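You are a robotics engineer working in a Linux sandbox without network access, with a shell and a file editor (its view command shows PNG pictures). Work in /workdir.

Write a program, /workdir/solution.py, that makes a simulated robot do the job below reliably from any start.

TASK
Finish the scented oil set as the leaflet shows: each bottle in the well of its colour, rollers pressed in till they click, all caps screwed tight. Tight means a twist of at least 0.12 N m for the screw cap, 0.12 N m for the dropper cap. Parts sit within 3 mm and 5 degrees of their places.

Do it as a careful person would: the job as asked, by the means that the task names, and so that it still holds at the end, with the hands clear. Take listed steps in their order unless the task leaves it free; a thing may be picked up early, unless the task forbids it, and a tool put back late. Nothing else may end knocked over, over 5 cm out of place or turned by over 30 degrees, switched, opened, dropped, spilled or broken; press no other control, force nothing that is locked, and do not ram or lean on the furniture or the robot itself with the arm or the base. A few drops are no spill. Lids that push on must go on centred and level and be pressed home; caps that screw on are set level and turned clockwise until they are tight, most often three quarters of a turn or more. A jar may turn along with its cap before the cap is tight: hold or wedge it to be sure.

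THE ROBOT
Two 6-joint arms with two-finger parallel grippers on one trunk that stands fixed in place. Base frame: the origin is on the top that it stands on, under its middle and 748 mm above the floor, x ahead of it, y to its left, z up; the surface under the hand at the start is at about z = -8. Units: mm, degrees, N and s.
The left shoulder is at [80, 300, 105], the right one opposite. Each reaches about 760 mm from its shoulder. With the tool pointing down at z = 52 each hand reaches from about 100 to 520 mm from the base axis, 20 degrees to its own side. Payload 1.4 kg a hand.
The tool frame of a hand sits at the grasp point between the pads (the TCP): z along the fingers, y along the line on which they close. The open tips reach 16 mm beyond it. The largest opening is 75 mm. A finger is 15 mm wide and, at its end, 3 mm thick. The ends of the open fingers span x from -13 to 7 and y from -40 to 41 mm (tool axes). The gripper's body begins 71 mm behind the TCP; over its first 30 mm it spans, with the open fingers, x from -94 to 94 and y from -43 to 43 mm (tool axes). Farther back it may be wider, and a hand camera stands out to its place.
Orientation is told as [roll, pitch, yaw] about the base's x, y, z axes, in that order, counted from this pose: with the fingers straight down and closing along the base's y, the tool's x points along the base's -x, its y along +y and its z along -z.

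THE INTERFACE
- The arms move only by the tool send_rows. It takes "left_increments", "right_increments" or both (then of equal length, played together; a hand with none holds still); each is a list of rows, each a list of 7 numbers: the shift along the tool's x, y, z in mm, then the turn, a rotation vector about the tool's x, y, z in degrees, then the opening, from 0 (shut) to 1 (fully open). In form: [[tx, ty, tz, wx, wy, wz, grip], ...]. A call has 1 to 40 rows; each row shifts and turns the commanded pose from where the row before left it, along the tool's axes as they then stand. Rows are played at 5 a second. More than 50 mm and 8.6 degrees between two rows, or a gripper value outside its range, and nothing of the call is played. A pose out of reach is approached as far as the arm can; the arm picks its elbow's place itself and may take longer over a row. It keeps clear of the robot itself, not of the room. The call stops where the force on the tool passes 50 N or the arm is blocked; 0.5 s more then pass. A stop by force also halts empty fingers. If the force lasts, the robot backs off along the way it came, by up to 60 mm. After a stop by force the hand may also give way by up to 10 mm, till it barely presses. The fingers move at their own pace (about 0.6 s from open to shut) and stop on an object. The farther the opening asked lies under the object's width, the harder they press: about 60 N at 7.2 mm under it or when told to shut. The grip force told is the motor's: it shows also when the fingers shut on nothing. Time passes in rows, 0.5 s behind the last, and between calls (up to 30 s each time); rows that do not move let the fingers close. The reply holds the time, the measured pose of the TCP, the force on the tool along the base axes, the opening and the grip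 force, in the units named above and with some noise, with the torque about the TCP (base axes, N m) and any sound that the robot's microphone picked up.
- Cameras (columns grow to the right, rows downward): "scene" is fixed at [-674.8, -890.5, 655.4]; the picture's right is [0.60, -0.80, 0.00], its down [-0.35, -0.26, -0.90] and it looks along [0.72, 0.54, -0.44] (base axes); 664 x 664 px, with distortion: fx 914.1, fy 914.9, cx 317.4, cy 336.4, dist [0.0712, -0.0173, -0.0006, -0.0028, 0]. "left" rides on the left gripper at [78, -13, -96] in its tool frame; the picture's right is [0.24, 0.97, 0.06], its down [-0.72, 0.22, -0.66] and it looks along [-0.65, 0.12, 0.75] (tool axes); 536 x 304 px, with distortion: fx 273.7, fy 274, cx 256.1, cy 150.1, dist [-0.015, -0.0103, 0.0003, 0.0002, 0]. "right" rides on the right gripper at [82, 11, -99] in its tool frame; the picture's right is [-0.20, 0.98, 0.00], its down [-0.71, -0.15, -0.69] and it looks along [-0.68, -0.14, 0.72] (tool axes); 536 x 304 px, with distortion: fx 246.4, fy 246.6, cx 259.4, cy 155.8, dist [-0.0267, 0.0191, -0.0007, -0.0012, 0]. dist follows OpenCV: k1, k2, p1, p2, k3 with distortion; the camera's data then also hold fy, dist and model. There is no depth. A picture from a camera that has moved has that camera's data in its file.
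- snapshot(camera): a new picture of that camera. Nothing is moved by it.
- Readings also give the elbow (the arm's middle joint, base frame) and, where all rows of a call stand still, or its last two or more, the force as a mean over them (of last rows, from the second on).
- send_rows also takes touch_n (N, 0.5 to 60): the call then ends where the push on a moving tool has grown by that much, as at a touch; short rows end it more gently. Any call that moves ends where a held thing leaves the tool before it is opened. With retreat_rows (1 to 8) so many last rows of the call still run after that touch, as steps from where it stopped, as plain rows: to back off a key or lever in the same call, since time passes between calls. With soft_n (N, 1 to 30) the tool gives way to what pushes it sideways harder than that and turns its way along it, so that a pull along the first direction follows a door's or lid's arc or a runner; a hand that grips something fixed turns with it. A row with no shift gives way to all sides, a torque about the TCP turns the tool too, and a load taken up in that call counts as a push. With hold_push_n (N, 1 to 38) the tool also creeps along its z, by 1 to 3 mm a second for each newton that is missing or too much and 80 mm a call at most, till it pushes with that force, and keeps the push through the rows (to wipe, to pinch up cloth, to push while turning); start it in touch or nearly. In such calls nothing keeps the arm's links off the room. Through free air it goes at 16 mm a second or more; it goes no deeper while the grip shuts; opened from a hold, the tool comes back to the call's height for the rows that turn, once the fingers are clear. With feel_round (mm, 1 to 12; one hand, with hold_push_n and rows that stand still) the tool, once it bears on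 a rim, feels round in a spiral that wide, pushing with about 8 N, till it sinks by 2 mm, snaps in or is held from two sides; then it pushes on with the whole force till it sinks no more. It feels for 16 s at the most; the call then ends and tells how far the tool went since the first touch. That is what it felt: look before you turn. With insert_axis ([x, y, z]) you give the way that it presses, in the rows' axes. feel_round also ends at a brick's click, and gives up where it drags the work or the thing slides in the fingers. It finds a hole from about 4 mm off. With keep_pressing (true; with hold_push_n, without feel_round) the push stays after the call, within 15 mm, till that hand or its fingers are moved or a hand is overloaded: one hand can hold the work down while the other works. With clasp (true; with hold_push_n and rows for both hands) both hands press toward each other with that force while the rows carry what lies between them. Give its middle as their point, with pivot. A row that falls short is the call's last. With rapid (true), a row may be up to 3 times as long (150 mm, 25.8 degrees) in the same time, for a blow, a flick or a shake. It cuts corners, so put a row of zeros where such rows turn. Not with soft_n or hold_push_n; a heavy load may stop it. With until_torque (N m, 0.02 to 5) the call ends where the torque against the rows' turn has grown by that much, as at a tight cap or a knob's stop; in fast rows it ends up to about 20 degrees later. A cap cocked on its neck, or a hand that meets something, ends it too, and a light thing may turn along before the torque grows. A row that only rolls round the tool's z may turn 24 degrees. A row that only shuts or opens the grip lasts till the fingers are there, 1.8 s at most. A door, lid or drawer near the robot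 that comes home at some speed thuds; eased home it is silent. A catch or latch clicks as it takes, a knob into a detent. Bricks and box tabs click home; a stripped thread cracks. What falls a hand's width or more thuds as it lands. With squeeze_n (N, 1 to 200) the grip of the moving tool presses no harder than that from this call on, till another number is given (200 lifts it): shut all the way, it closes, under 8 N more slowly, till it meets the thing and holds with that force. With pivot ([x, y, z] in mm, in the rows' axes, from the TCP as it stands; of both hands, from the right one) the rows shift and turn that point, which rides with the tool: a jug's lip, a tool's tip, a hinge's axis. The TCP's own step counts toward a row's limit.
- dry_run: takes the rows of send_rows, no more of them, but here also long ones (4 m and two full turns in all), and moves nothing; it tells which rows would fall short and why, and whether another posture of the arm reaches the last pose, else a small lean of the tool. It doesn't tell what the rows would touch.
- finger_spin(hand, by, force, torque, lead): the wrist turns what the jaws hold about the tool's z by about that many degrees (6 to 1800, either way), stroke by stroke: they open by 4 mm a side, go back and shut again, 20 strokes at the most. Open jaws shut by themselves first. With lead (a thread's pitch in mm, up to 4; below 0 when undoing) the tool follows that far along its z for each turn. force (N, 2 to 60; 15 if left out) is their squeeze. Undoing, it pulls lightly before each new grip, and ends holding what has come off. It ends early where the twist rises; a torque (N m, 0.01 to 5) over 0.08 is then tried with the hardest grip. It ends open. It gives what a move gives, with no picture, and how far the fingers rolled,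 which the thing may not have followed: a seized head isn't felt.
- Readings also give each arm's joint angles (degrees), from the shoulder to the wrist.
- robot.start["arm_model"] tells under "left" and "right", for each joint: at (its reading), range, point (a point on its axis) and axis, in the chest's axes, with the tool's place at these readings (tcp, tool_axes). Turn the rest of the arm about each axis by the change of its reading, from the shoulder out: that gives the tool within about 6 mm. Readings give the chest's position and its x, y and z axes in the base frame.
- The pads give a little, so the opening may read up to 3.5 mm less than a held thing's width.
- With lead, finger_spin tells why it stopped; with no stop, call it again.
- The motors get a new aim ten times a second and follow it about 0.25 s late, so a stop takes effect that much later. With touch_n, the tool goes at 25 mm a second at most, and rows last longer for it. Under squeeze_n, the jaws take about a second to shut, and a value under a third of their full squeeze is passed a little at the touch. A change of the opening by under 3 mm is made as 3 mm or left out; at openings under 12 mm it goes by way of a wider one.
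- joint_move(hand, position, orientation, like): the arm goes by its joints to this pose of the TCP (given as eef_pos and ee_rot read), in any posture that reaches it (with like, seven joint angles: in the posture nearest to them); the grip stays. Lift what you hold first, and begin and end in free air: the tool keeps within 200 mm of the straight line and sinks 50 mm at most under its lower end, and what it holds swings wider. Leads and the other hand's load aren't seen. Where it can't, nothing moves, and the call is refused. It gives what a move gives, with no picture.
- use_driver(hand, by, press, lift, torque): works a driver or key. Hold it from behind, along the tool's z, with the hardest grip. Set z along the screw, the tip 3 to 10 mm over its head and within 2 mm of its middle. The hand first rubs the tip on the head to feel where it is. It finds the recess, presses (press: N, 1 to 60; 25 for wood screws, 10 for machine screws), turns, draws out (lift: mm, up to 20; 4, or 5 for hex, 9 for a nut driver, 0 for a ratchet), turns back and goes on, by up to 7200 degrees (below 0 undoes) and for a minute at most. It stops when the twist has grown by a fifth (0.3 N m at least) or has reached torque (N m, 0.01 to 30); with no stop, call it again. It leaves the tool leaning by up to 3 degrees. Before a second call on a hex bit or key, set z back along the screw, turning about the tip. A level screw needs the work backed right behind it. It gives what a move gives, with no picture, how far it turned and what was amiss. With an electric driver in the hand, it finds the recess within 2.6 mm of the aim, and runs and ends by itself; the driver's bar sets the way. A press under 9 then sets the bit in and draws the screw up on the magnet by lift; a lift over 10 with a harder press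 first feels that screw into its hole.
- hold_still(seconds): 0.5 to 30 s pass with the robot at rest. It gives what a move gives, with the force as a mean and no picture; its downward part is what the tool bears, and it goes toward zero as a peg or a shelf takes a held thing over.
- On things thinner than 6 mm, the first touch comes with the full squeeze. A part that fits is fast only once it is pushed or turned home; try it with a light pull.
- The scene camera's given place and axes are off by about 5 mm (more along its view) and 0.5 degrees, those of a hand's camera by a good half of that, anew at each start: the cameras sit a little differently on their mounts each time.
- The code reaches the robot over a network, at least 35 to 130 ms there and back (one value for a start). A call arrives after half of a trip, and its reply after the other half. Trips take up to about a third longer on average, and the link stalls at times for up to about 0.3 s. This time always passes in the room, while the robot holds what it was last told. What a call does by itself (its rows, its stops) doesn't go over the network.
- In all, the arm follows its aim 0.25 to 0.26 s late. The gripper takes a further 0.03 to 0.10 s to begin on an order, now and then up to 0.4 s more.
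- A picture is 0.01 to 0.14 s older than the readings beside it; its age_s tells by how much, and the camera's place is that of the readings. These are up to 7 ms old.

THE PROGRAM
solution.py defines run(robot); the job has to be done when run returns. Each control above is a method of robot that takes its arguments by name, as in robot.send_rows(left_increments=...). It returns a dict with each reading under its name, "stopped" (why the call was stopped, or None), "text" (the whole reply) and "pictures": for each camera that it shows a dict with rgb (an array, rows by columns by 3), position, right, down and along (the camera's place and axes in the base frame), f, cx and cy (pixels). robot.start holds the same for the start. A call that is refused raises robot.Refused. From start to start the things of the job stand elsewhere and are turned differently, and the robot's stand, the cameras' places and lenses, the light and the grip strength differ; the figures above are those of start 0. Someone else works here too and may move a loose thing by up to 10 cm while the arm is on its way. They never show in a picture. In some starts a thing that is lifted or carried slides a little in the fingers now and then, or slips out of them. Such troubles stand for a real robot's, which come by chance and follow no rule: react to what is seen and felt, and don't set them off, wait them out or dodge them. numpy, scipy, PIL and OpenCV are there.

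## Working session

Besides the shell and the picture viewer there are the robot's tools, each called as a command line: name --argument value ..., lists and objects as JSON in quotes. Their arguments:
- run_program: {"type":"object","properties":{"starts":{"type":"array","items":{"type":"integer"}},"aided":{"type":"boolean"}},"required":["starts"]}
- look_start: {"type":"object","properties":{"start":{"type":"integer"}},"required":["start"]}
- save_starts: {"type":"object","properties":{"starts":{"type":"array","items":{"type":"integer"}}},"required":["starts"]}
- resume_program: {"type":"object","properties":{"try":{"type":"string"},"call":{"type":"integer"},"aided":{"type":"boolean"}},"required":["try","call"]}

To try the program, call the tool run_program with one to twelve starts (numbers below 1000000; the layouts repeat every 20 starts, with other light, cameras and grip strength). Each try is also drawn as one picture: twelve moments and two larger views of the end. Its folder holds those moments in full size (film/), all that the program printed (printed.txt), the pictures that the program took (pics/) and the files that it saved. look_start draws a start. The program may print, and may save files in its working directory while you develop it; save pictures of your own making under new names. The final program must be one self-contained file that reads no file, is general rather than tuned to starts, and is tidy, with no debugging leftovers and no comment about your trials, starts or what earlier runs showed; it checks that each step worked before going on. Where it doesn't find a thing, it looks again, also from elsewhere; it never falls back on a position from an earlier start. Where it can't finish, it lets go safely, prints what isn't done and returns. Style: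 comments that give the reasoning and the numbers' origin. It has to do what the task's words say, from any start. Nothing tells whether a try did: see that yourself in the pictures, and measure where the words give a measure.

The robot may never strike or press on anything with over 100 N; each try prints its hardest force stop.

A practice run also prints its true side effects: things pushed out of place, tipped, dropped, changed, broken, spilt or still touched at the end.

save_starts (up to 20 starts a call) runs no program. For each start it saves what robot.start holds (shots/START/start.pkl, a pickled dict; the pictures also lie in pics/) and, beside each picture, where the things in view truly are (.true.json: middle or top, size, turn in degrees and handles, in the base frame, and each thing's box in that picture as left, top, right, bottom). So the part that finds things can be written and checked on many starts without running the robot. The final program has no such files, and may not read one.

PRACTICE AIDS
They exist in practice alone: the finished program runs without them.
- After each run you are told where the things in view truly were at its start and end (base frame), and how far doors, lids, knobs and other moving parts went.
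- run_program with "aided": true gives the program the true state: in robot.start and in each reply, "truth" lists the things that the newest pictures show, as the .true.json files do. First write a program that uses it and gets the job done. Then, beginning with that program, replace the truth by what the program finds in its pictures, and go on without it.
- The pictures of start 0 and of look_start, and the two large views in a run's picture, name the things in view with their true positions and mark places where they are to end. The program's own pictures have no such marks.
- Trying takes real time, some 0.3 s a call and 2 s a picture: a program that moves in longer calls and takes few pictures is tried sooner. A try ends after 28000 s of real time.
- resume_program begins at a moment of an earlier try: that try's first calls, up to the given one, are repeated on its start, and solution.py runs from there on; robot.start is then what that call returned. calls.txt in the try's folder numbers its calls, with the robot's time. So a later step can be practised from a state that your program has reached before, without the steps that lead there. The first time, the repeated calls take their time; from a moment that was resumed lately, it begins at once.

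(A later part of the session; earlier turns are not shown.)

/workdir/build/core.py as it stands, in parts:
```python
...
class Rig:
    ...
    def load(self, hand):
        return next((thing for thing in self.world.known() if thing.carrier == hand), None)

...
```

View /workdir/tmp/a.png

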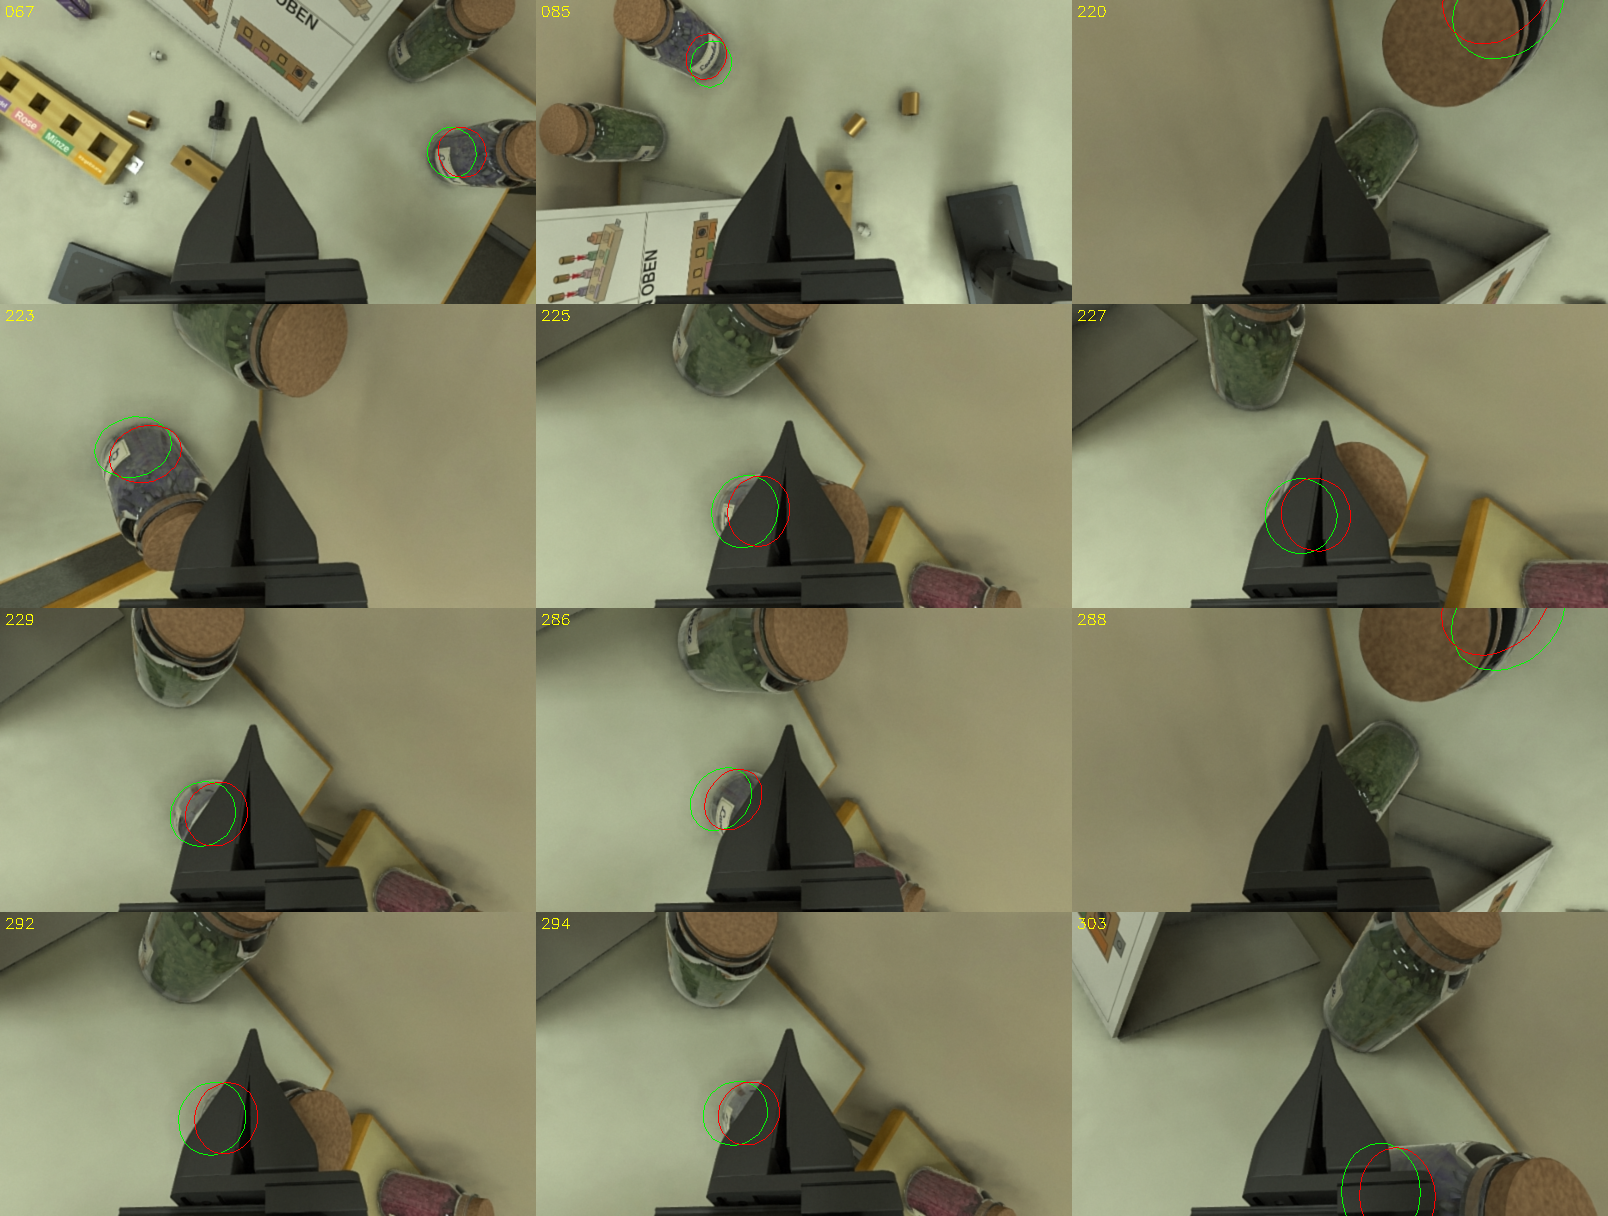

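```bash
cd /workdir && python3 - <<'E'
import json,glob,numpy as np,re,cv2
ims=[]
for n in ['231','299','218','234','301','242','236','303','244','238','305','240']:
    f=f'runs/048_start500/pics/{n}_right'
    d=json.load(open(f+'.json'));im=cv2.imread(f+'.png')
    p=np.array(d['position']);R=np.array([d['right'],d['down'],d['along']])
    for J,c in (([423,-712],(0,255,0)),([429,-728],(0,0,255))):
        pts=[]
        for a in np.linspace(0,6.283,30):
            q=R@(np.array([J[0]+40*np.cos(a),J[1]+40*np.sin(a),-8])-p)
            pts.append([d['f']*q[0]/q[2]+d['cx'],d['f']*q[1]/q[2]+d['cy']])
        if q[2]>0:cv2.polylines(im,[np.int32(pts)],0,c,1)
    cv2.putText(im,n,(4,16),0,.5,(0,255,255));ims.append(im)
cv2.imwrite('tmp/a.png',np.vstack([np.hstack(ims[i:i+3]) for i in range(0,len(ims),3)]))
E
wc -l src/*; grep -n "^def \|^class \|    def " src/[f-k]*.py | cut -c1-150
```

```text
   113 src/a_head.py
   219 src/b_arm.py
   250 src/c_shapes.py
   490 src/d_world.py
   336 src/e_find.py
   283 src/f_rig.py
   270 src/g_survey.py
   220 src/h_plan.py
   353 src/i_skill.py
   118 src/j_fasten.py
   269 src/k_job.py
  2921 total
src/f_rig.py:4:def row_of_balls(a, b, radius, pitch):
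src/f_rig.py:25:def carried(pose, balls):
src/f_rig.py:30:def thinned(balls):
src/f_rig.py:36:def gap_to_bodies(balls, bodies, most=40.0):
src/f_rig.py:53:def room_at(points, bodies, most=40.0):
src/f_rig.py:58:def gap_between(balls, others):
src/f_rig.py:64:class Rig:
src/f_rig.py:67:    def __init__(self, robot):
src/f_rig.py:75:    def look(self, hand):
src/f_rig.py:80:    def catch_up(self):
src/f_rig.py:85:    def whim(self, count=None):
src/f_rig.py:89:    def heard(self, sound):
src/f_rig.py:92:    def forget_sounds(self):
src/f_rig.py:96:    def load(self, hand):
src/f_rig.py:99:    def hand_balls(self, hand, width):
src/f_rig.py:106:    def arm_balls(self, hand, q, width, load=None, as_read=False):
src/f_rig.py:116:    def gap_to_robot(self, hand, q, width, load, as_read):
src/f_rig.py:131:    def clearance(self, hand, q, width=None, without=(), load=None, table=0.0):
src/f_rig.py:147:    def route(self, hand, goal, room=ROOM):
src/f_rig.py:152:        def is_free(q):
src/f_rig.py:158:        def leg_is_free(a, b):
src/f_rig.py:182:    def go(self, hand, q):
src/f_rig.py:192:    def park(self, hand):
src/f_rig.py:199:    def park_both(self):
src/f_rig.py:205:    def leaned(self, hand, tool):
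src/f_rig.py:215:    def nearest_posture(self, hand, tool):
src/f_rig.py:221:    def slide(self, hand, tool, step=8.0, **options):
src/f_rig.py:229:    def lift(self, hand, height):
src/f_rig.py:235:    def miss(self, hand, tool, point):
src/f_rig.py:240:    def steer(self, hand, tool, tolerance, point, **options):
src/f_rig.py:251:    def settle(self, hand, tool, tolerance, point, tries=8):
src/f_rig.py:260:    def viewpoints(self, hand, target, distances, slants):
src/f_rig.py:272:    def go_to_best(self, hand, q, merits, headroom=0.0):
src/g_survey.py:8:def sweep(rig, hand, offset=0.0):
src/g_survey.py:21:def fit_rack(world, rack, view, calibrated=False):
src/g_survey.py:36:def circle_rack(rig, hand, rack, earlier):
src/g_survey.py:53:def calibrate(rig):
src/g_survey.py:93:def find_holder(world, views):
src/g_survey.py:108:def read_labels(world, rack, views):
src/g_survey.py:123:def track(world, view, thing):
src/g_survey.py:143:def swap_ends(world, views, thing):
src/g_survey.py:164:def observe(rig, hand):
src/g_survey.py:173:def views_round(rig, point, distances, slant=38):
src/g_survey.py:193:def confirm(rig, thing, ground):
src/g_survey.py:222:def try_guesses(rig, things, found, most):
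src/g_survey.py:237:def find(rig, things, views, off_table=True):
src/g_survey.py:246:def views_into_corners(rig):
src/g_survey.py:256:def find_again(rig, things):
src/h_plan.py:23:def side_grip(kind, scale, lean, slack, place=0):
src/h_plan.py:35:def cross_grip(kind, scale, yaw, lean):
src/h_plan.py:48:def all_grips(kind, scale):
src/h_plan.py:58:def from_above_table(rig, hand, grip, tools):
src/h_plan.py:67:def holds(rig, thing, pose, grips, rise=RISE):
src/h_plan.py:97:def best_grips(rig, found, pose):
src/h_plan.py:104:def best_carry(first, second):
src/h_plan.py:111:def open_rests(world, thing, axes):
src/h_plan.py:120:def spare_places(rig, thing, rests, goal, *legs):
src/h_plan.py:140:def holds_on(rig, thing):
src/h_plan.py:144:def plans_via_spare(rig, thing, here, there, goal):
src/h_plan.py:166:def plan_aside(rig, things):
src/h_plan.py:174:def plan_carry(rig, options, seats, loose):
src/h_plan.py:201:def plan_delivery(rig, carry, seats, goal):
src/i_skill.py:11:class Lost(Setback):
src/i_skill.py:14:    def __init__(self, thing):
src/i_skill.py:19:def seat_pose(world, seat):
src/i_skill.py:23:def table_seat(world, rack, pose):
src/i_skill.py:27:def still_there(world, view, thing):
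src/i_skill.py:43:def approach(rig, thing, hold, loose=False):
src/i_skill.py:47:    def tool(height):
src/i_skill.py:71:def check_held(rig, thing, hold):
src/i_skill.py:78:def close_on(rig, thing, hold, squeeze):
src/i_skill.py:83:def pick_up(rig, thing, hold):
src/i_skill.py:96:def feel_down(rig, hand, tool):
src/i_skill.py:109:def dig_out(rig, thing, well, half):
src/i_skill.py:115:    def opening(depth):
src/i_skill.py:150:def watch(rig, hand, point, slants, sides=()):
src/i_skill.py:166:def find_in_hand(world, views, thing, most_swing, sure):
src/i_skill.py:181:def inspect(rig, thing):
src/i_skill.py:213:def line_up(rig, thing, hold, seat, cameras):
src/i_skill.py:241:def foot_of(world, thing):
src/i_skill.py:246:def height_over(world, thing, seat):
src/i_skill.py:250:def lower(rig, thing, hold, seat):
src/i_skill.py:272:def tap_round(rig, thing, hold, seat):
src/i_skill.py:291:def rock(rig, thing, hold, seat):
src/i_skill.py:302:def insert(rig, thing, hold, seat):
src/i_skill.py:317:def put_down(rig, thing, hold, seat):
src/i_skill.py:335:def relax(rig, hand):
src/i_skill.py:341:def let_go(rig, hand):
src/j_fasten.py:13:def stack_of(world, thing):
src/j_fasten.py:19:def upright_stroke(rig, thing):
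src/j_fasten.py:42:def press_in(rig, thing):
src/j_fasten.py:50:    def push(force):
src/j_fasten.py:67:def twist(rig, thing, hold, angles):
src/j_fasten.py:78:def is_tight(torques):
src/j_fasten.py:83:def screw_on(rig, thing, tight_height):
src/k_job.py:14:class Job:
src/k_job.py:15:    def __init__(self, robot):
src/k_job.py:27:    def survey(self):
src/k_job.py:39:    def find_parts(self, views):
src/k_job.py:48:    def seat(self, step, colour):
src/k_job.py:55:    def loosen(self, colour):
src/k_job.py:59:    def in_the_way(self, colour):
src/k_job.py:66:    def seek(self, step, things):
src/k_job.py:78:    def take(self, step):
src/k_job.py:108:    def place(self, thing, step, colour):
src/k_job.py:113:    def deliver(self, step):
src/k_job.py:140:    def sight(self, thing, step, colour):
src/k_job.py:159:    def measure(self, step, colour):
src/k_job.py:168:    def undo(self, step, colour):
src/k_job.py:176:    def finish(self, step, colour):
src/k_job.py:200:    def recover(self, trouble, keep=True):
src/k_job.py:228:    def advance(self):
src/k_job.py:242:    def persist(self, attempt):
src/k_job.py:254:    def work(self):
src/k_job.py:262:def run(robot):
```

View /workdir/tmp/a.png

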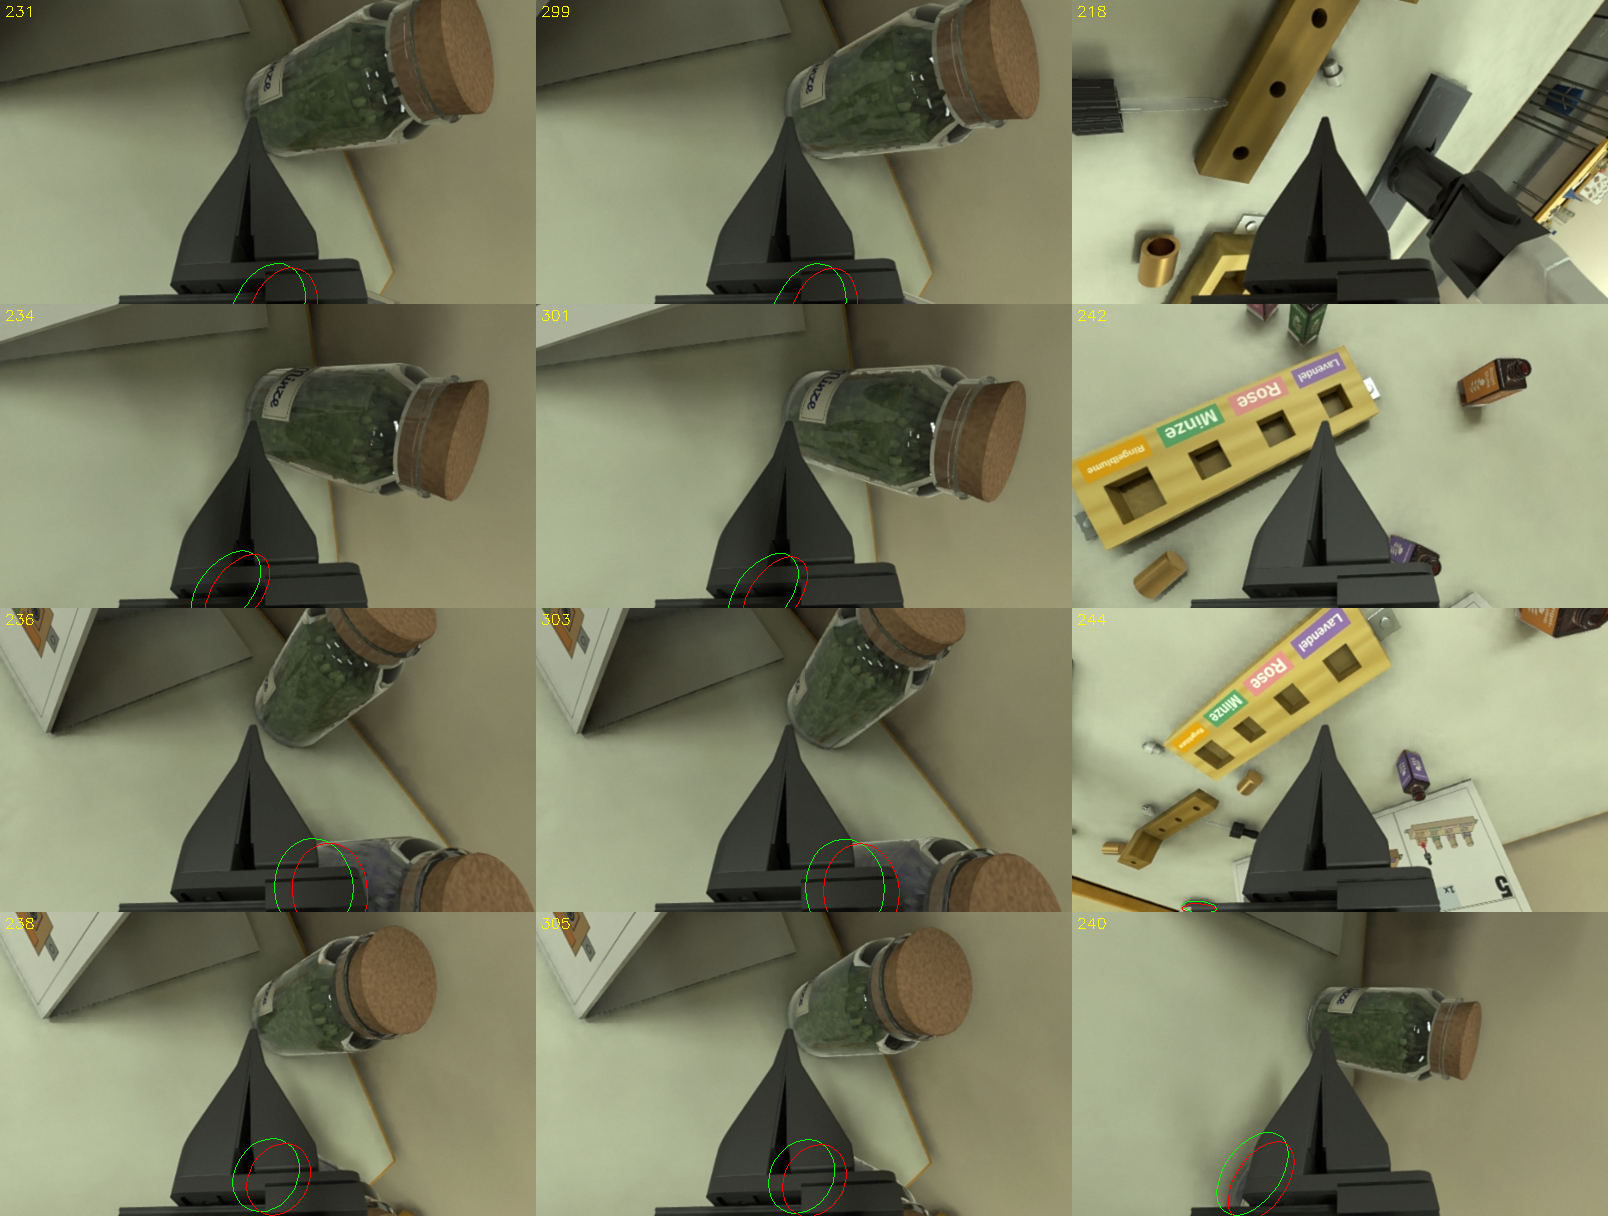

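```bash
cd /workdir && cat src/g_survey.py | sed -n 1,270p
```

```text
# ----------------------------------------------------------------------------------------
# The first look round.
# ----------------------------------------------------------------------------------------
HEADROOM = 75  # mm: while a tall thing's place is unknown, the hands keep above its height
ON_TABLE = [2, 2, 0.2, 0, 0, 5]  # how well the pose of a thing is known when it has been found


def sweep(rig, hand, offset=0.0):
    """Pictures straight down from 390 mm, higher than anything on the table. The wrist is
    cocked first to one side and then to the other, which covers all that the arm reaches."""
    postures = [(swing + offset, -20, 108, 76, 45, 100) for swing in range(-85, 46, 26)]
    postures += [(swing + offset, -20, 108, 76, 135, -100) for swing in range(45, -116, -20)]
    views = []
    rig.park(OTHER[hand])
    for q in postures:
        rig.go(hand, mirrored(hand, q))
        views.append(rig.look(hand))
    return views


def fit_rack(world, rack, view, calibrated=False):
    """Calibrate by a picture if it shows the rack, and return whether it does. Till an arm has seen
    the rack, its view may be some centimetres off and askew, so the search closes in step by step."""
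    world.enter(view)
    pose, others = world.sized(world.pose(rack)), world.bodies([rack])
    found = match([view], rack.shape, pose[None], others, 9, 1.5, every=3)
    if found.score < 0.58 and found.count > 15 and not calibrated and world.doubt(view, rack) > 2.5:
        changes = inv(pose) @ world.possible_poses(view, rack) - np.eye(4)
        for share, reach in ((1.2, 12), (0.4, 7.5), (0.15, 4.5)):
            found = match([view], rack.shape, pose + share * pose @ changes, others, reach, 1.5, every=3)
            pose = found.pose
    return (found.score > (PLAIN if calibrated else 0.5) and found.count > 40
            and world.fit(view, rack, found.pose, SURPRISE if calibrated else np.inf))


def circle_rack(rig, hand, rack, earlier):
    """Pictures of the rack from eight postures as unlike each other as can be, which tells the
    joints' errors apart. The hand stays above the bottles and short of the leaflet."""
    pose = rig.world.pose(rack)
    rig.park(OTHER[hand])
    q = rig.viewpoints(hand, apply(pose, RACK_TOP * Z), [260, 300], [0, 20, 40])[0]
    far = rig.arm_balls(hand, q, 0)[2]
    q = q[(apply(inv(pose), far[..., :3])[..., 0] + far[..., 3]).max(1) < 150]
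    views, fitted = [view for view in earlier if view.hand == hand], 0
    for _ in range(14 if len(q) else 0):
        unlike = norm((q[:, None] - [view.postures[hand].q for view in views]) * [2, 2, 2, 1, 1, 0.7])
        if fitted < 8 and rig.go_to_best(hand, q, unlike.min(1), HEADROOM + 12):
            views.append(rig.look(hand))
            fitted += fit_rack(rig.world, rack, views[-1])
    return [view for view in views if view not in earlier]


def calibrate(rig):
    """Find the rack and learn the arms' errors from it. Returns it and the pictures."""
    world, fingers, views, sightings = rig.world, [], [], []
    for hand, arm in rig.arms.items():
        arm.jump(mirrored(hand, [0, -5, 100, 80, 90, 0]))
    for hand, arm in rig.arms.items():
        for opening in (75, 50, 25, 12):
            arm.grip(opening)
            fingers.append(rig.look(hand))
            world.fit_fingers(fingers[-1])
        arm.grip(0)
    for offset, least in ((0, 0.45), (11, PLAIN)):
        views += sweep(rig, "left", offset) + sweep(rig, "right", offset)
        sightings = [(found, view) for view in views if (found := find_rack(view)) and found.score > least]
        if sightings:
            break
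    else:
        raise Setback("the rack wasn't found")
    found, view = max(sightings, key=lambda sighting: sighting[0].score)
    rack, vague = world.add("rack"), [30, 30, 0, 0, 0, 5]
    world.put(rack, rigid(found.pose), vague)
    world.enter(view)
    world.fit(view, rack, found.pose)
    for view in sorted(views, key=lambda view: norm(view.eye - found.pose[:3, 3])):
        fit_rack(world, rack, view)
    rig.catch_up()
    views = circle_rack(rig, "right", rack, views) + circle_rack(rig, "left", rack, views) + views
    with world.reconsidering():
        world.put(rack, world.pose(rack), vague)
        for view in fingers:
            world.fit_fingers(view)
        for view in views:
            fit_rack(world, rack, view)
    world.pin(rack)
    for view in views:
        world.enter(view)
    rig.catch_up()
    return rack, views


def find_holder(world, views):
    """The parts' holder is only in the way. It is long and its holes repeat, so the search starts
    again from where it has led."""
    found = []
    for guess in guesses(world, "holder", views, 4):
        for _ in range(2):
            shown_in = best_views(views, guess.pose[:3, 3] + 22 * Z, world.bodies(), 7)
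            poses = variants("holder", guess.pose, np.arange(-6, 7, 2))
            guess = best_pose(shown_in, "holder", poses, world.bodies(), 70, 2)
        found.append(guess)
    log("holder", *[guess.score for guess in found])  # DEV
    if found and (best := max(found, key=lambda guess: guess.score)).score > FOUND:
        world.put(world.add("holder"), rigid(best.pose), [2, 2, 0, 0, 0, 1.5])


def read_labels(world, rack, views):
    """The middle of each colour's well, in the rack's axes. The wide well is marigold's."""
    pose, fits = world.sized(world.pose(rack)), collections.Counter()
    places = [y for y, _ in WELLS]
    for y in places[:3]:
        spots = apply(pose, np.stack(grid(LABEL_X + np.array([-6, 6]), y + np.arange(-20, 21, 5), [RACK_TOP]), 1))
        for view in best_views(views, spots.mean(0), [], 6):
            for colour in COLOURS[:3]:
                fits[colour, y] += pixels_at(view.colour(colour), view.project(spots)[0]).mean()
    order = max(itertools.permutations(COLOURS[:3]),
                key=lambda order: sum(fits[pair] for pair in zip(order, places)))
    log("labels", [int(v) for v in fits.values()])  # DEV
    return {colour: np.array([WELL_X, y, WELL_FLOOR]) for colour, y in zip((*order, "marigold"), places)}


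def track(world, view, thing):
    """Look for a thing near where it is expected, and correct the estimate by it.
    Returns how well it fits (0 to 1), or None if too little of it is in sight."""
    pose = world.sized(world.pose(thing))
    if thing.carrier:
        pads = world.tool(thing.carrier) @ shift(z=10)
        poses = pads @ turn("y", [0, -3, 3, -6, 6]) @ inv(pads) @ pose
    else:
        poses = variants(thing.kind, pose, [0, -3, 3])
    reach = min(2 + 2.5 * world.doubt(view, thing), 9)
    found = match([view], thing.shape, poses, world.bodies([thing]), reach, 0.5, view.pose[:3, :2].T)
    world.surprise = 0  # DEV
    if found.count >= 15 and found.score > SEEN:
        if not world.fit(view, thing, found.pose, SURPRISE) and found.score > PLAIN:  # then it has shifted
            world.put(thing, world.own_pose(thing), thing.spread, thing.carrier)
            world.fit(view, thing, found.pose, SURPRISE)
    log("  track", view.hand, thing.kind, np.array([found.score, found.edges, found.colour]), int(found.count), round(world.surprise), as_six(inv(rigid(pose)) @ world.pose(thing)))  # DEV
    return found.score if found.count >= 15 else None


def swap_ends(world, views, thing):
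    """A cap's outline is the same both ways round. But at the open end, the middle is half as
    bright as the rim or less. Turns the cap round if the pictures say so, and returns whether."""
    if thing.kind != "cap":
        return False
    pose, votes = world.sized(world.pose(thing)), 0.0
    for view, (z, outward) in itertools.product(views, ((0, -1), (CAP_LENGTH, 1))):
        facing = outward * unit(view.eye - apply(pose, z * Z)) @ pose[:3, 2]
        rings = apply(pose, np.vstack([circle(radius, z, 24) for radius in (10, 7, 4)]))
        uv, shown = view.project(rings)
        shown = (shown & ~hidden(view.eye, rings, world.bodies([thing]) + view.hands)).reshape(3, -1).all(0)
        if facing > 0.25 and shown.mean() > 0.6:
            levels = np.log(pixels_at(view.image, uv).mean(1) + 0.03).reshape(3, -1)[:, shown]
            votes += outward * facing * (np.clip(np.median(levels[0]) - np.median(levels[1:]), 0, 0.7) - 0.25)
    log("  ends", votes)  # DEV
    if votes > 0.08:
        swapped = world.own_pose(thing) @ shift(z=world.scale * CAP_LENGTH) @ turn("x", 180)
        world.put(thing, swapped, thing.spread, thing.carrier)
    return votes > 0.08


def observe(rig, hand):
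    """A new picture, with the arm's calibration brought up to date by the rack and the holder."""
    view = rig.look(hand)
    for thing in rig.world.known():
        if thing.kind in ("rack", "holder"):
            fit_rack(rig.world, thing, view, calibrated=True)
    return view


def views_round(rig, point, distances, slant=38):
    """Pictures of a point from one side after another, for as long as more are asked for.
    `slant` is the best angle of sight from the vertical."""
    world, sides = rig.world, []
    headroom = HEADROOM * (not {*COLOURS, "holder"} <= {thing.kind for thing in world.known()})
    for hand in sorted(SIDE, key=lambda hand: abs(norm(shoulder(hand) - point) - 280)):
        rig.park(OTHER[hand])
        q, eyes = rig.viewpoints(hand, point, distances, slant + np.array([-26, -10, 2, 14]))
        shown = np.mean([~hidden(spot, eyes, world.bodies(), -1) for spot in point + circle(8, 0, 6)], 0)
        while len(q):
            unlike = np.min([angle_between(eyes - point, side) for side in sides] + [70 + 0 * shown], 0)
            merits = (7 * shown + unlike / 15 - np.abs(angle_between(eyes - point, Z) - slant) / 15
                      - norm(eyes - point) / 40 - norm(q - rig.arms[hand].q) / 200 + rig.whim(len(q)))
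            if not rig.go_to_best(hand, q, np.where(unlike > 10, merits, -np.inf), headroom):
                break
            view = observe(rig, hand)
            sides.append(view.eye - point)
            yield view


def confirm(rig, thing, ground):
    """Look closely whether such a thing rests over a point, and if so, enter its pose. One picture
    may be spoilt by glare or by something in the way."""
    world, kind, views, misses = rig.world, thing.kind, [], 0
    poses, point, slant = resting_poses(world, kind, ground, 10), ground + LOOKS[kind][1] * Z, 38
    if is_hole(ground):
        point, slant = ground + 26 * Z, 14
    for view in itertools.islice(views_round(rig, point, [165, 195, 235, 290, 360], slant), 5):
        found = best_pose([view], kind, poses, world.bodies(), 13, 1.0)
        log("confirm", kind, point.round(), np.array([found.score, found.edges, found.colour]), int(found.count), (apply(found.pose, MIDDLE[kind] * Z) - point).round(), round(heading(found.pose[:3, 2])))  # DEV
        if found.score < 0.75 * FOUND:
            misses += 1 if views or found.score > 0.4 * FOUND else 2
            if misses > 1:
                break
            continue
        views.append(view)
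        if len(views) > 2 and (found := best_pose(views, kind, poses, world.bodies(), 13, 1.0)).score > FOUND:
            if ground[2] and not is_real(world, views, kind, found):
                continue
            world.put(thing, rigid(found.pose), ON_TABLE)
            for earlier in views[::-1]:
                world.enter(earlier)
                track(world, earlier, thing)
            swap_ends(world, views, thing)
            rig.catch_up()
            return True
    return False


def try_guesses(rig, things, found, most):
    """Look at some guesses for lost things of one kind. Returns whether all are found then."""
    lost, tried = [thing for thing in things if thing.anchor is None], []
    for guess in found:
        ground = ground_of(things[0].kind, guess.pose)
        in_vain = sum(norm(ground - other) < 10 for other in rig.vain[things[0].kind])
        if lost and len(tried) < most and all(norm(ground - other) > 13 for other in tried) and in_vain < 2:
            if confirm(rig, lost[-1], ground):
                tried.append(np.append(rig.world.middle(lost.pop())[:2], ground[2]))
            else:
                tried.append(ground)
                rig.vain[things[0].kind].append(ground)
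    return not lost


def find(rig, things, views, off_table=True):
    """Find the lost ones among things of one kind, from the likely places in some pictures."""
    world, kind = rig.world, things[0].kind
    count = 24 if kind == "roller" else 10  # many pale spots pass for a roller
    return (all(thing.anchor is not None for thing in things)
            or try_guesses(rig, things, guesses(world, kind, views, count), 4 + len(things))
            or off_table and try_guesses(rig, things, guesses_off_table(world, kind, views), 2 + len(things)))


def views_into_corners(rig):
    """Pictures of what the rack, the holder and the robot's feet hide in a sweep."""
    world = rig.world
    points = [apply(world.pose(thing), y * Y)
              for thing in world.known() if thing.kind in ("rack", "holder") for y in (80, -80)]
    points += [np.array([90.0, y, 0]) for y in (-130, 130)]
    return [view for point in points
            for view in itertools.islice(views_round(rig, point + 62 * Z, [210, 260, 320], 24), 3)]


def find_again(rig, things):
    """Look for the first of some lost things: where it was, round there, then everywhere."""
    views = []
    if (place := things[0].last_seen) is not None:
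        if confirm(rig, things[0], place):
            return
        views = list(itertools.islice(views_round(rig, place + 30 * Z, [310, 360], 26), 5))
        if find(rig, things[:1], views):
            return
    offset = rig.random.uniform(-10, 10)
    views += sweep(rig, "left", offset) + sweep(rig, "right", offset)
    if not find(rig, things, views, off_table=False) and not find(rig, things, views + views_into_corners(rig)):
        del rig.vain[things[0].kind][::2]  # one of these may be right after all
```

```bash
cd /workdir && cat src/f_rig.py
```

```text
# ----------------------------------------------------------------------------------------
# Moving the arms among the things. For this an arm is a cloud of balls (x, y, z, radius).
# ----------------------------------------------------------------------------------------
def row_of_balls(a, b, radius, pitch):
    count = int(norm(np.subtract(b, a)) / pitch) + 2
    return np.linspace([*a, radius], [*b, radius], count)


# A finger with its pad at y = 0, in rows: z, half its thickness, and where its slanted edge is.
FINGER_BALLS = np.vstack([row_of_balls((7.3 - half, half, z), (edge + half, half, z), half, 3 + 1.5 * half)
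                          for z, half, edge in ((14, 1.5, -3.5), (9.5, 1.8, -7.5), (4, 2.2, -12.5),
                                                (-3, 2.7, -19), (-11, 3.3, -26), (-20, 5, -35),
                                                (-30, 7, -46), (-41, 10, -62), (-55, 12, -95))])
PALM_BALLS = np.vstack([np.stack(grid([-80, -60, -40, -20, 2], [-42, -21, 0, 21, 42], [-72], [17]), 1),
                        row_of_balls((-44, 0, -105), (-44, 0, -185), 39, 30), [(-76, 0, -98, 25)]])
LINK_BALLS = [np.array([(10, 0, 0, 65)]), row_of_balls((0, 0, 50), (0, 0, UPPER_ARM), 52, 45),
              row_of_balls((20, 0, 55), (*FOREARM[:1], 0, FOREARM[1]), 46, 45),
              np.array([(0, 0, 0, 54), (45, 0, -25, 44), (55, 0, -WRIST_DROP, 49)])]
JOINT_SETS = np.array(list(itertools.product((0, 1), repeat=6)))
SCATTER = 0.1  # degrees by which a joint that moves misses its mark
SOFT = {"soft_n": 30}  # near things the tool gives way; it also keeps to its rows better so
ROOM = 18  # mm to keep from things on the way, as the arm cuts corners


def carried(pose, balls):
    centres = apply(pose, balls[:, :3])
    return np.concatenate([centres, np.broadcast_to(balls[:, 3:], centres.shape[:-1] + (1,))], -1)


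def thinned(balls):
    """All the big balls and a third of the others."""
    radii = balls.reshape(-1, *balls.shape[-2:])[0, :, 3]
    return balls[..., (radii > 20) | (np.arange(len(radii)) % 3 == 0), :]


def gap_to_bodies(balls, bodies, most=40.0):
    """For each cloud of balls, its least distance from the bodies, up to a limit."""
    gaps = np.full(balls.shape[:-1], float(most))
    centres, radii = balls[..., :3], balls[..., 3]
    low, high = (centres - radii[..., None]).min((0, 1)), (centres + radii[..., None]).max((0, 1))
    for shape, pose in bodies:
        corners = apply(pose, shape.bounds.corners)
        if np.any(corners.min(0) > high + most) or np.any(corners.max(0) < low - most):
            continue
        outside = np.maximum(corners.min(0) - centres, centres - corners.max(0)).max(-1)
        near = outside - radii < gaps
        own = apply(inv(pose), centres[near])
        gap = np.min([solid.gap(own) for solid in shape.solids], 0) * norm(pose[:3, 0])
        gaps[near] = np.minimum(gaps[near], gap - radii[near])
    return gaps.min(-1)


def room_at(points, bodies, most=40.0):
    balls = np.insert(points, 3, 0, axis=-1).reshape(-1, 1, 4)
    return gap_to_bodies(balls, bodies, most).reshape(points.shape[:-1])


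def gap_between(balls, others):
    a, b = balls[..., :3], np.swapaxes(others[..., :3], -1, -2)
    apart = np.sqrt(np.sum(a * a, -1, keepdims=True) + np.sum(b * b, -2, keepdims=True) - 2 * a @ b)
    return (apart - balls[..., None, 3] - others[..., None, :, 3]).min((-1, -2))


class Rig:
    """Both arms with their cameras, and what is known of the room."""

    def __init__(self, robot):
        self.robot, self.world = robot, World(robot.start)
        self.arms = {hand: Arm(robot, hand, self.world.set_posture) for hand in SIDE}
        self.random = np.random.default_rng(0)
        self.setbacks = 0  # with the present part
        self.vain = collections.defaultdict(list)  # where each kind of thing was looked for in vain
        self.trails = {hand: [] for hand in SIDE}  # the postures by which each arm came

    def look(self, hand):
        view = View(hand, self.robot.snapshot(camera=hand)["pictures"][hand], dict(self.world.postures))
        self.world.enter(view)
        return view

    def catch_up(self):
        """Return to the present after going over older pictures."""
        for arm in self.arms.values():
            arm.report()

    def whim(self, count=None):
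        """Something to add to merits, so that what has failed isn't tried in just the same way."""
        return 0.6 * min(self.setbacks, 5) * (self.random.random(count) - 0.5)

    def heard(self, sound):
        return any(sound in arm.sounds for arm in self.arms.values())

    def forget_sounds(self):
        for arm in self.arms.values():
            arm.sounds = ""

    def load(self, hand):
        return next((thing for thing in self.world.known() if thing.carrier == hand), None)

    def hand_balls(self, hand, width):
        """The gripper and its camera, in the tool's axes."""
        camera = apply(self.world.mount(hand), -13 * Z)
        finger = FINGER_BALLS + [0, width / 2, 0, 0]
        return np.vstack([finger, finger * [1, -1, 1, 1], PALM_BALLS, [(*camera, 28)],
                          row_of_balls((0, 0, -125), camera, 13, 25)])

    def arm_balls(self, hand, q, width, load=None, as_read=False):
        """The balls of the arm's near links, of its forearm, and of all beyond that."""
        frames, held = (links if as_read else self.world.frames)(hand, q), [self.hand_balls(hand, width)]
        for solid in load.shape.solids if load else []:
            axis = np.outer(np.sort(solid.corners[:, 2])[[0, -1]], Z)
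            ends = apply(self.world.sized(self.world.own_pose(load)), axis)
            held.append(row_of_balls(*ends, norm(solid.corners[:, :2]).max(), 8))
        clouds = [*map(carried, frames, LINK_BALLS), carried(frames[-1], np.vstack(held))]
        return np.concatenate(clouds[:2], -2), clouds[2], np.concatenate(clouds[3:], -2)

    def gap_to_robot(self, hand, q, width, load, as_read):
        """How far an arm stays from itself, the other arm and the stands. The robot judges that
        by the readings, with margins that are up to 25 mm wider than the balls."""
        other = self.arms[OTHER[hand]]
        near, forearm, far = map(thinned, self.arm_balls(hand, q, width, load, as_read))
        theirs = np.vstack(self.arm_balls(other.hand, other.q, other.width, self.load(other.hand), as_read))
        gaps = [gap_between(far, near) + 10,
                gap_between(np.concatenate([near, forearm, far], -2), thinned(theirs)) - (28 if as_read else 10)]
        if as_read:  # it takes an arm's foot plate for a sausage, give or take 5 mm
            from_plate = far[..., :3] - [60, 0, 20]
            from_plate[..., 1] = np.maximum(np.abs(np.abs(far[..., 1]) - 300) - 75, 0)
            gaps += [0.7 * (norm(from_plate) - 47 - far[..., 3]).min(-1),
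                     0.7 * gap_to_bodies(far, ROBOT_BASE[:1], 60)]
        return np.min(gaps, 0)

    def clearance(self, hand, q, width=None, without=(), load=None, table=0.0):
        """For each posture, how far the arm stays from the table, the things and the robot."""
        if len(q) > 100:  # in batches, for memory's sake
            return np.concatenate([self.clearance(hand, half, width, without, load, table)
                                   for half in np.array_split(q, 2)])
        width = self.arms[hand].width if width is None else width
        outer = np.concatenate(self.arm_balls(hand, q, width, load)[1:], -2)
        loads = [thing for thing in self.world.known() if thing.carrier]
        # Ahead, whatever ends the free table may be a jar, and those are up to 160 mm tall.
        unexplored = np.max([on_map(self.world.table, outer[..., :3]) + 20,
                             outer[..., 2] - 160, 200 - outer[..., 0]], 0)
        return np.min([gap_to_bodies(outer, self.world.bodies([*without, *loads])),
                       (np.minimum(outer[..., 2] - table, unexplored) - outer[..., 3]).min(-1),
                       2 * norm(q[:, None] - self.arms[hand].barred).min(1) - 20,
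                       *(self.gap_to_robot(hand, q, width, load, as_read) for as_read in (False, True))], 0)

    def route(self, hand, goal, room=ROOM):
        """The shortest free way to a posture: straight, or by higher or earlier postures."""
        ends = np.array([self.arms[hand].q, goal])
        end_gaps = self.clearance(hand, ends, load=self.load(hand))

        def is_free(q):
            # Where an end of the way is close to something, the way may be so near that end.
            needed = (end_gaps - 3 + 0.5 * norm(q[:, None] - ends)).min(1)
            return self.clearance(hand, q, load=self.load(hand)) >= np.minimum(room, needed)

        @functools.cache
        def leg_is_free(a, b):
            return is_free(np.linspace(stops[a], stops[b], int(lengths[a, b] / 2.5))).all()

        between = np.linspace(*ends, 5)
        raised = joints_for(hand, shift(z=[30, 70, 130])[:, None] @ links(hand, between)[-1]).reshape(-1, 6)
        high = [(swing, *fold, *wrist, q[5]) for q in between[::2] for swing in (q[0], q[0] / 3)
                for fold in ((-15, 105), (5, 85)) for wrist in (q[3:5], (60, 90))]
        stops = np.vstack([raised[np.isfinite(raised).all(1)], high, *self.trails[hand][-8:]])
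        stops = np.clip(stops, JOINT_LOW, JOINT_HIGH)
        stops = np.vstack([ends, stops[is_free(stops)]])
        lengths = norm(stops[:, None] - stops) + 10
        while True:
            before, way = dijkstra(lengths, indices=0, return_predecessors=True)[1], [1]
            if before[1] < 0 and room == ROOM:
                return self.route(hand, goal, ROOM / 2.5)
            if before[1] < 0:
                raise NoWay(f"no free way for the {hand} arm")
            while way[0]:
                way.insert(0, before[way[0]])
            blocked = next((leg for leg in zip(way, way[1:]) if not leg_is_free(*leg)), None)
            if not blocked:
                return list(stops[way[1:]])
            lengths[blocked] = np.inf

    def go(self, hand, q):
        arm = self.arms[hand]
        if not arm.aim_known:
            with contextlib.suppress(self.robot.Refused):
                arm.jump(np.clip(arm.q, JOINT_LOW, JOINT_HIGH))
        way = self.route(hand, q)
        self.trails[hand] += way
        arm.follow(way + [q], pace=0.55 if self.load(hand) else 1.0)  # what slips isn't flung far
        arm.free_droop = arm.droop

    def park(self, hand):
        q = mirrored(hand, [-40, -25, 110, 70, 90, 0])
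        if norm(q - self.arms[hand].q) > 5:
            self.go(hand, q)
            with contextlib.suppress(self.robot.Refused):
                self.arms[hand].jump(q)

    def park_both(self):
        with contextlib.suppress(NoWay):  # the right arm may be in its way
            self.park("left")
        self.park("right")
        self.park("left")

    def leaned(self, hand, tool):
        """The posture for a tool pose. Where the wrist can't bend that far, the tool leans outward."""
        q = self.world.joints(hand, tool)
        for _ in range(6):
            over = np.nan_to_num(np.maximum(q[..., 3] - JOINT_HIGH[3] + 0.5, 0))
            hinge = shift(*np.moveaxis(tool[..., :3, 3], -1, 0)) @ turn("z", q[..., 0])
            tool = hinge @ turn("y", -0.55 * over) @ inv(hinge) @ tool
            q = self.world.joints(hand, tool)
        return q

    def nearest_posture(self, hand, tool):
        q = self.leaned(hand, tool)
        if np.min(joint_room(q)) < -3:
            raise NoWay(f"out of the {hand} arm's reach")
        return q

    def slide(self, hand, tool, step=8.0, **options):
        """Take the tool straight to a pose, by so many millimetres or degrees a row."""
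        start = self.world.tool(hand)
        way = as_six(inv(start) @ tool)
        shares = np.linspace(0, 1, int(norm(way) / step) + 2)[1:]
        path = self.nearest_posture(hand, start @ nudge(np.outer(shares, way)))
        self.arms[hand].follow(list(path), **SOFT, **options)

    def lift(self, hand, height):
        """Go straight up, as far as the arm can."""
        path = self.leaned(hand, shift(z=np.arange(6, height + 7, 7)) @ self.world.tool(hand))
        if path := list(itertools.takewhile(lambda q: joint_room(q) > -3, path)):
            self.arms[hand].follow(path, **SOFT)

    def miss(self, hand, tool, point):
        """How far a point of the tool is from where this pose has it, and the turn that is left."""
        now = self.world.tool(hand)
        return np.append(apply(tool, point) - apply(now, point), as_six(tool @ inv(now))[3:])

    def steer(self, hand, tool, tolerance, point, **options):
        """One step to a pose. Each joint that moves adds scatter, so only those worth it are
        moved. The tolerance is for x, y and z of a point of the tool, and the turns about these."""
        arm, error = self.arms[hand], self.miss(hand, tool, point) / tolerance
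        effect = np.hstack([levers(hand, arm.q, point) * RAD, joint_axes(links(hand, arm.q))[1]]) / tolerance
        effects = effect.T * JOINT_SETS[1:, None]
        steps = np.linalg.pinv(effects, 1e-3) @ error
        left = norm((effects @ steps[..., None])[..., 0] - error) ** 2 + SCATTER ** 2 * np.sum(effects ** 2, (1, 2))
        left += 1e3 * (joint_room(arm.q + steps) < min(0.5, joint_room(arm.q) - 0.01))
        arm.follow([arm.q + steps[left.argmin()]], **SOFT, **options)

    def settle(self, hand, tool, tolerance, point, tries=8):
        """Steer till the tool is within the tolerance. Returns whether it was so at once."""
        for steps in range(tries):
            if norm(self.miss(hand, tool, point) / tolerance) < 1:
                break
            self.steer(hand, tool, tolerance, point)
        log("  settle", steps, self.miss(hand, tool, point))  # DEV
        return steps == 0

    def viewpoints(self, hand, target, distances, slants):
        """Postures that show a point 10 degrees beyond the fingertips, and the camera's places.
        `slants` are angles of the sight from the vertical."""
        tips = apply(inv(self.world.mount(hand)), TIP_Z * Z)
        around, slant, roll, distance = grid(np.arange(0, 360, 20), slants, np.arange(0, 360, 30), distances)
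        cameras = (shift(*target) @ turn("z", around) @ turn("x", 180 + slant) @ turn("z", roll)
                   @ shift(z=-distance) @ turn("x", heading(tips[::-1]) - 10))
        q = self.world.joints(hand, cameras @ inv(self.world.mount(hand)))
        # With the wrist over the shoulder, the arm's errors can't be foreseen well.
        good = (joint_room(q) > 3) & (norm((links(hand, q)[4][:, :3, 3] - shoulder(hand))[:, :2]) > 95)
        return q[good], cameras[good, :3, 3]

    def go_to_best(self, hand, q, merits, headroom=0.0):
        """Go to the best of the postures that is free. Returns whether there was one."""
        ranked = q[np.argsort(-merits)[:np.isfinite(merits).sum()]]
        for first in range(0, min(len(ranked), 900), 30):
            batch = ranked[first:first + 30]
            for posture in batch[self.clearance(hand, batch, load=self.load(hand), table=headroom) > ROOM][:1]:
                with contextlib.suppress(NoWay):
                    self.go(hand, posture)
                    return True
        return False
```

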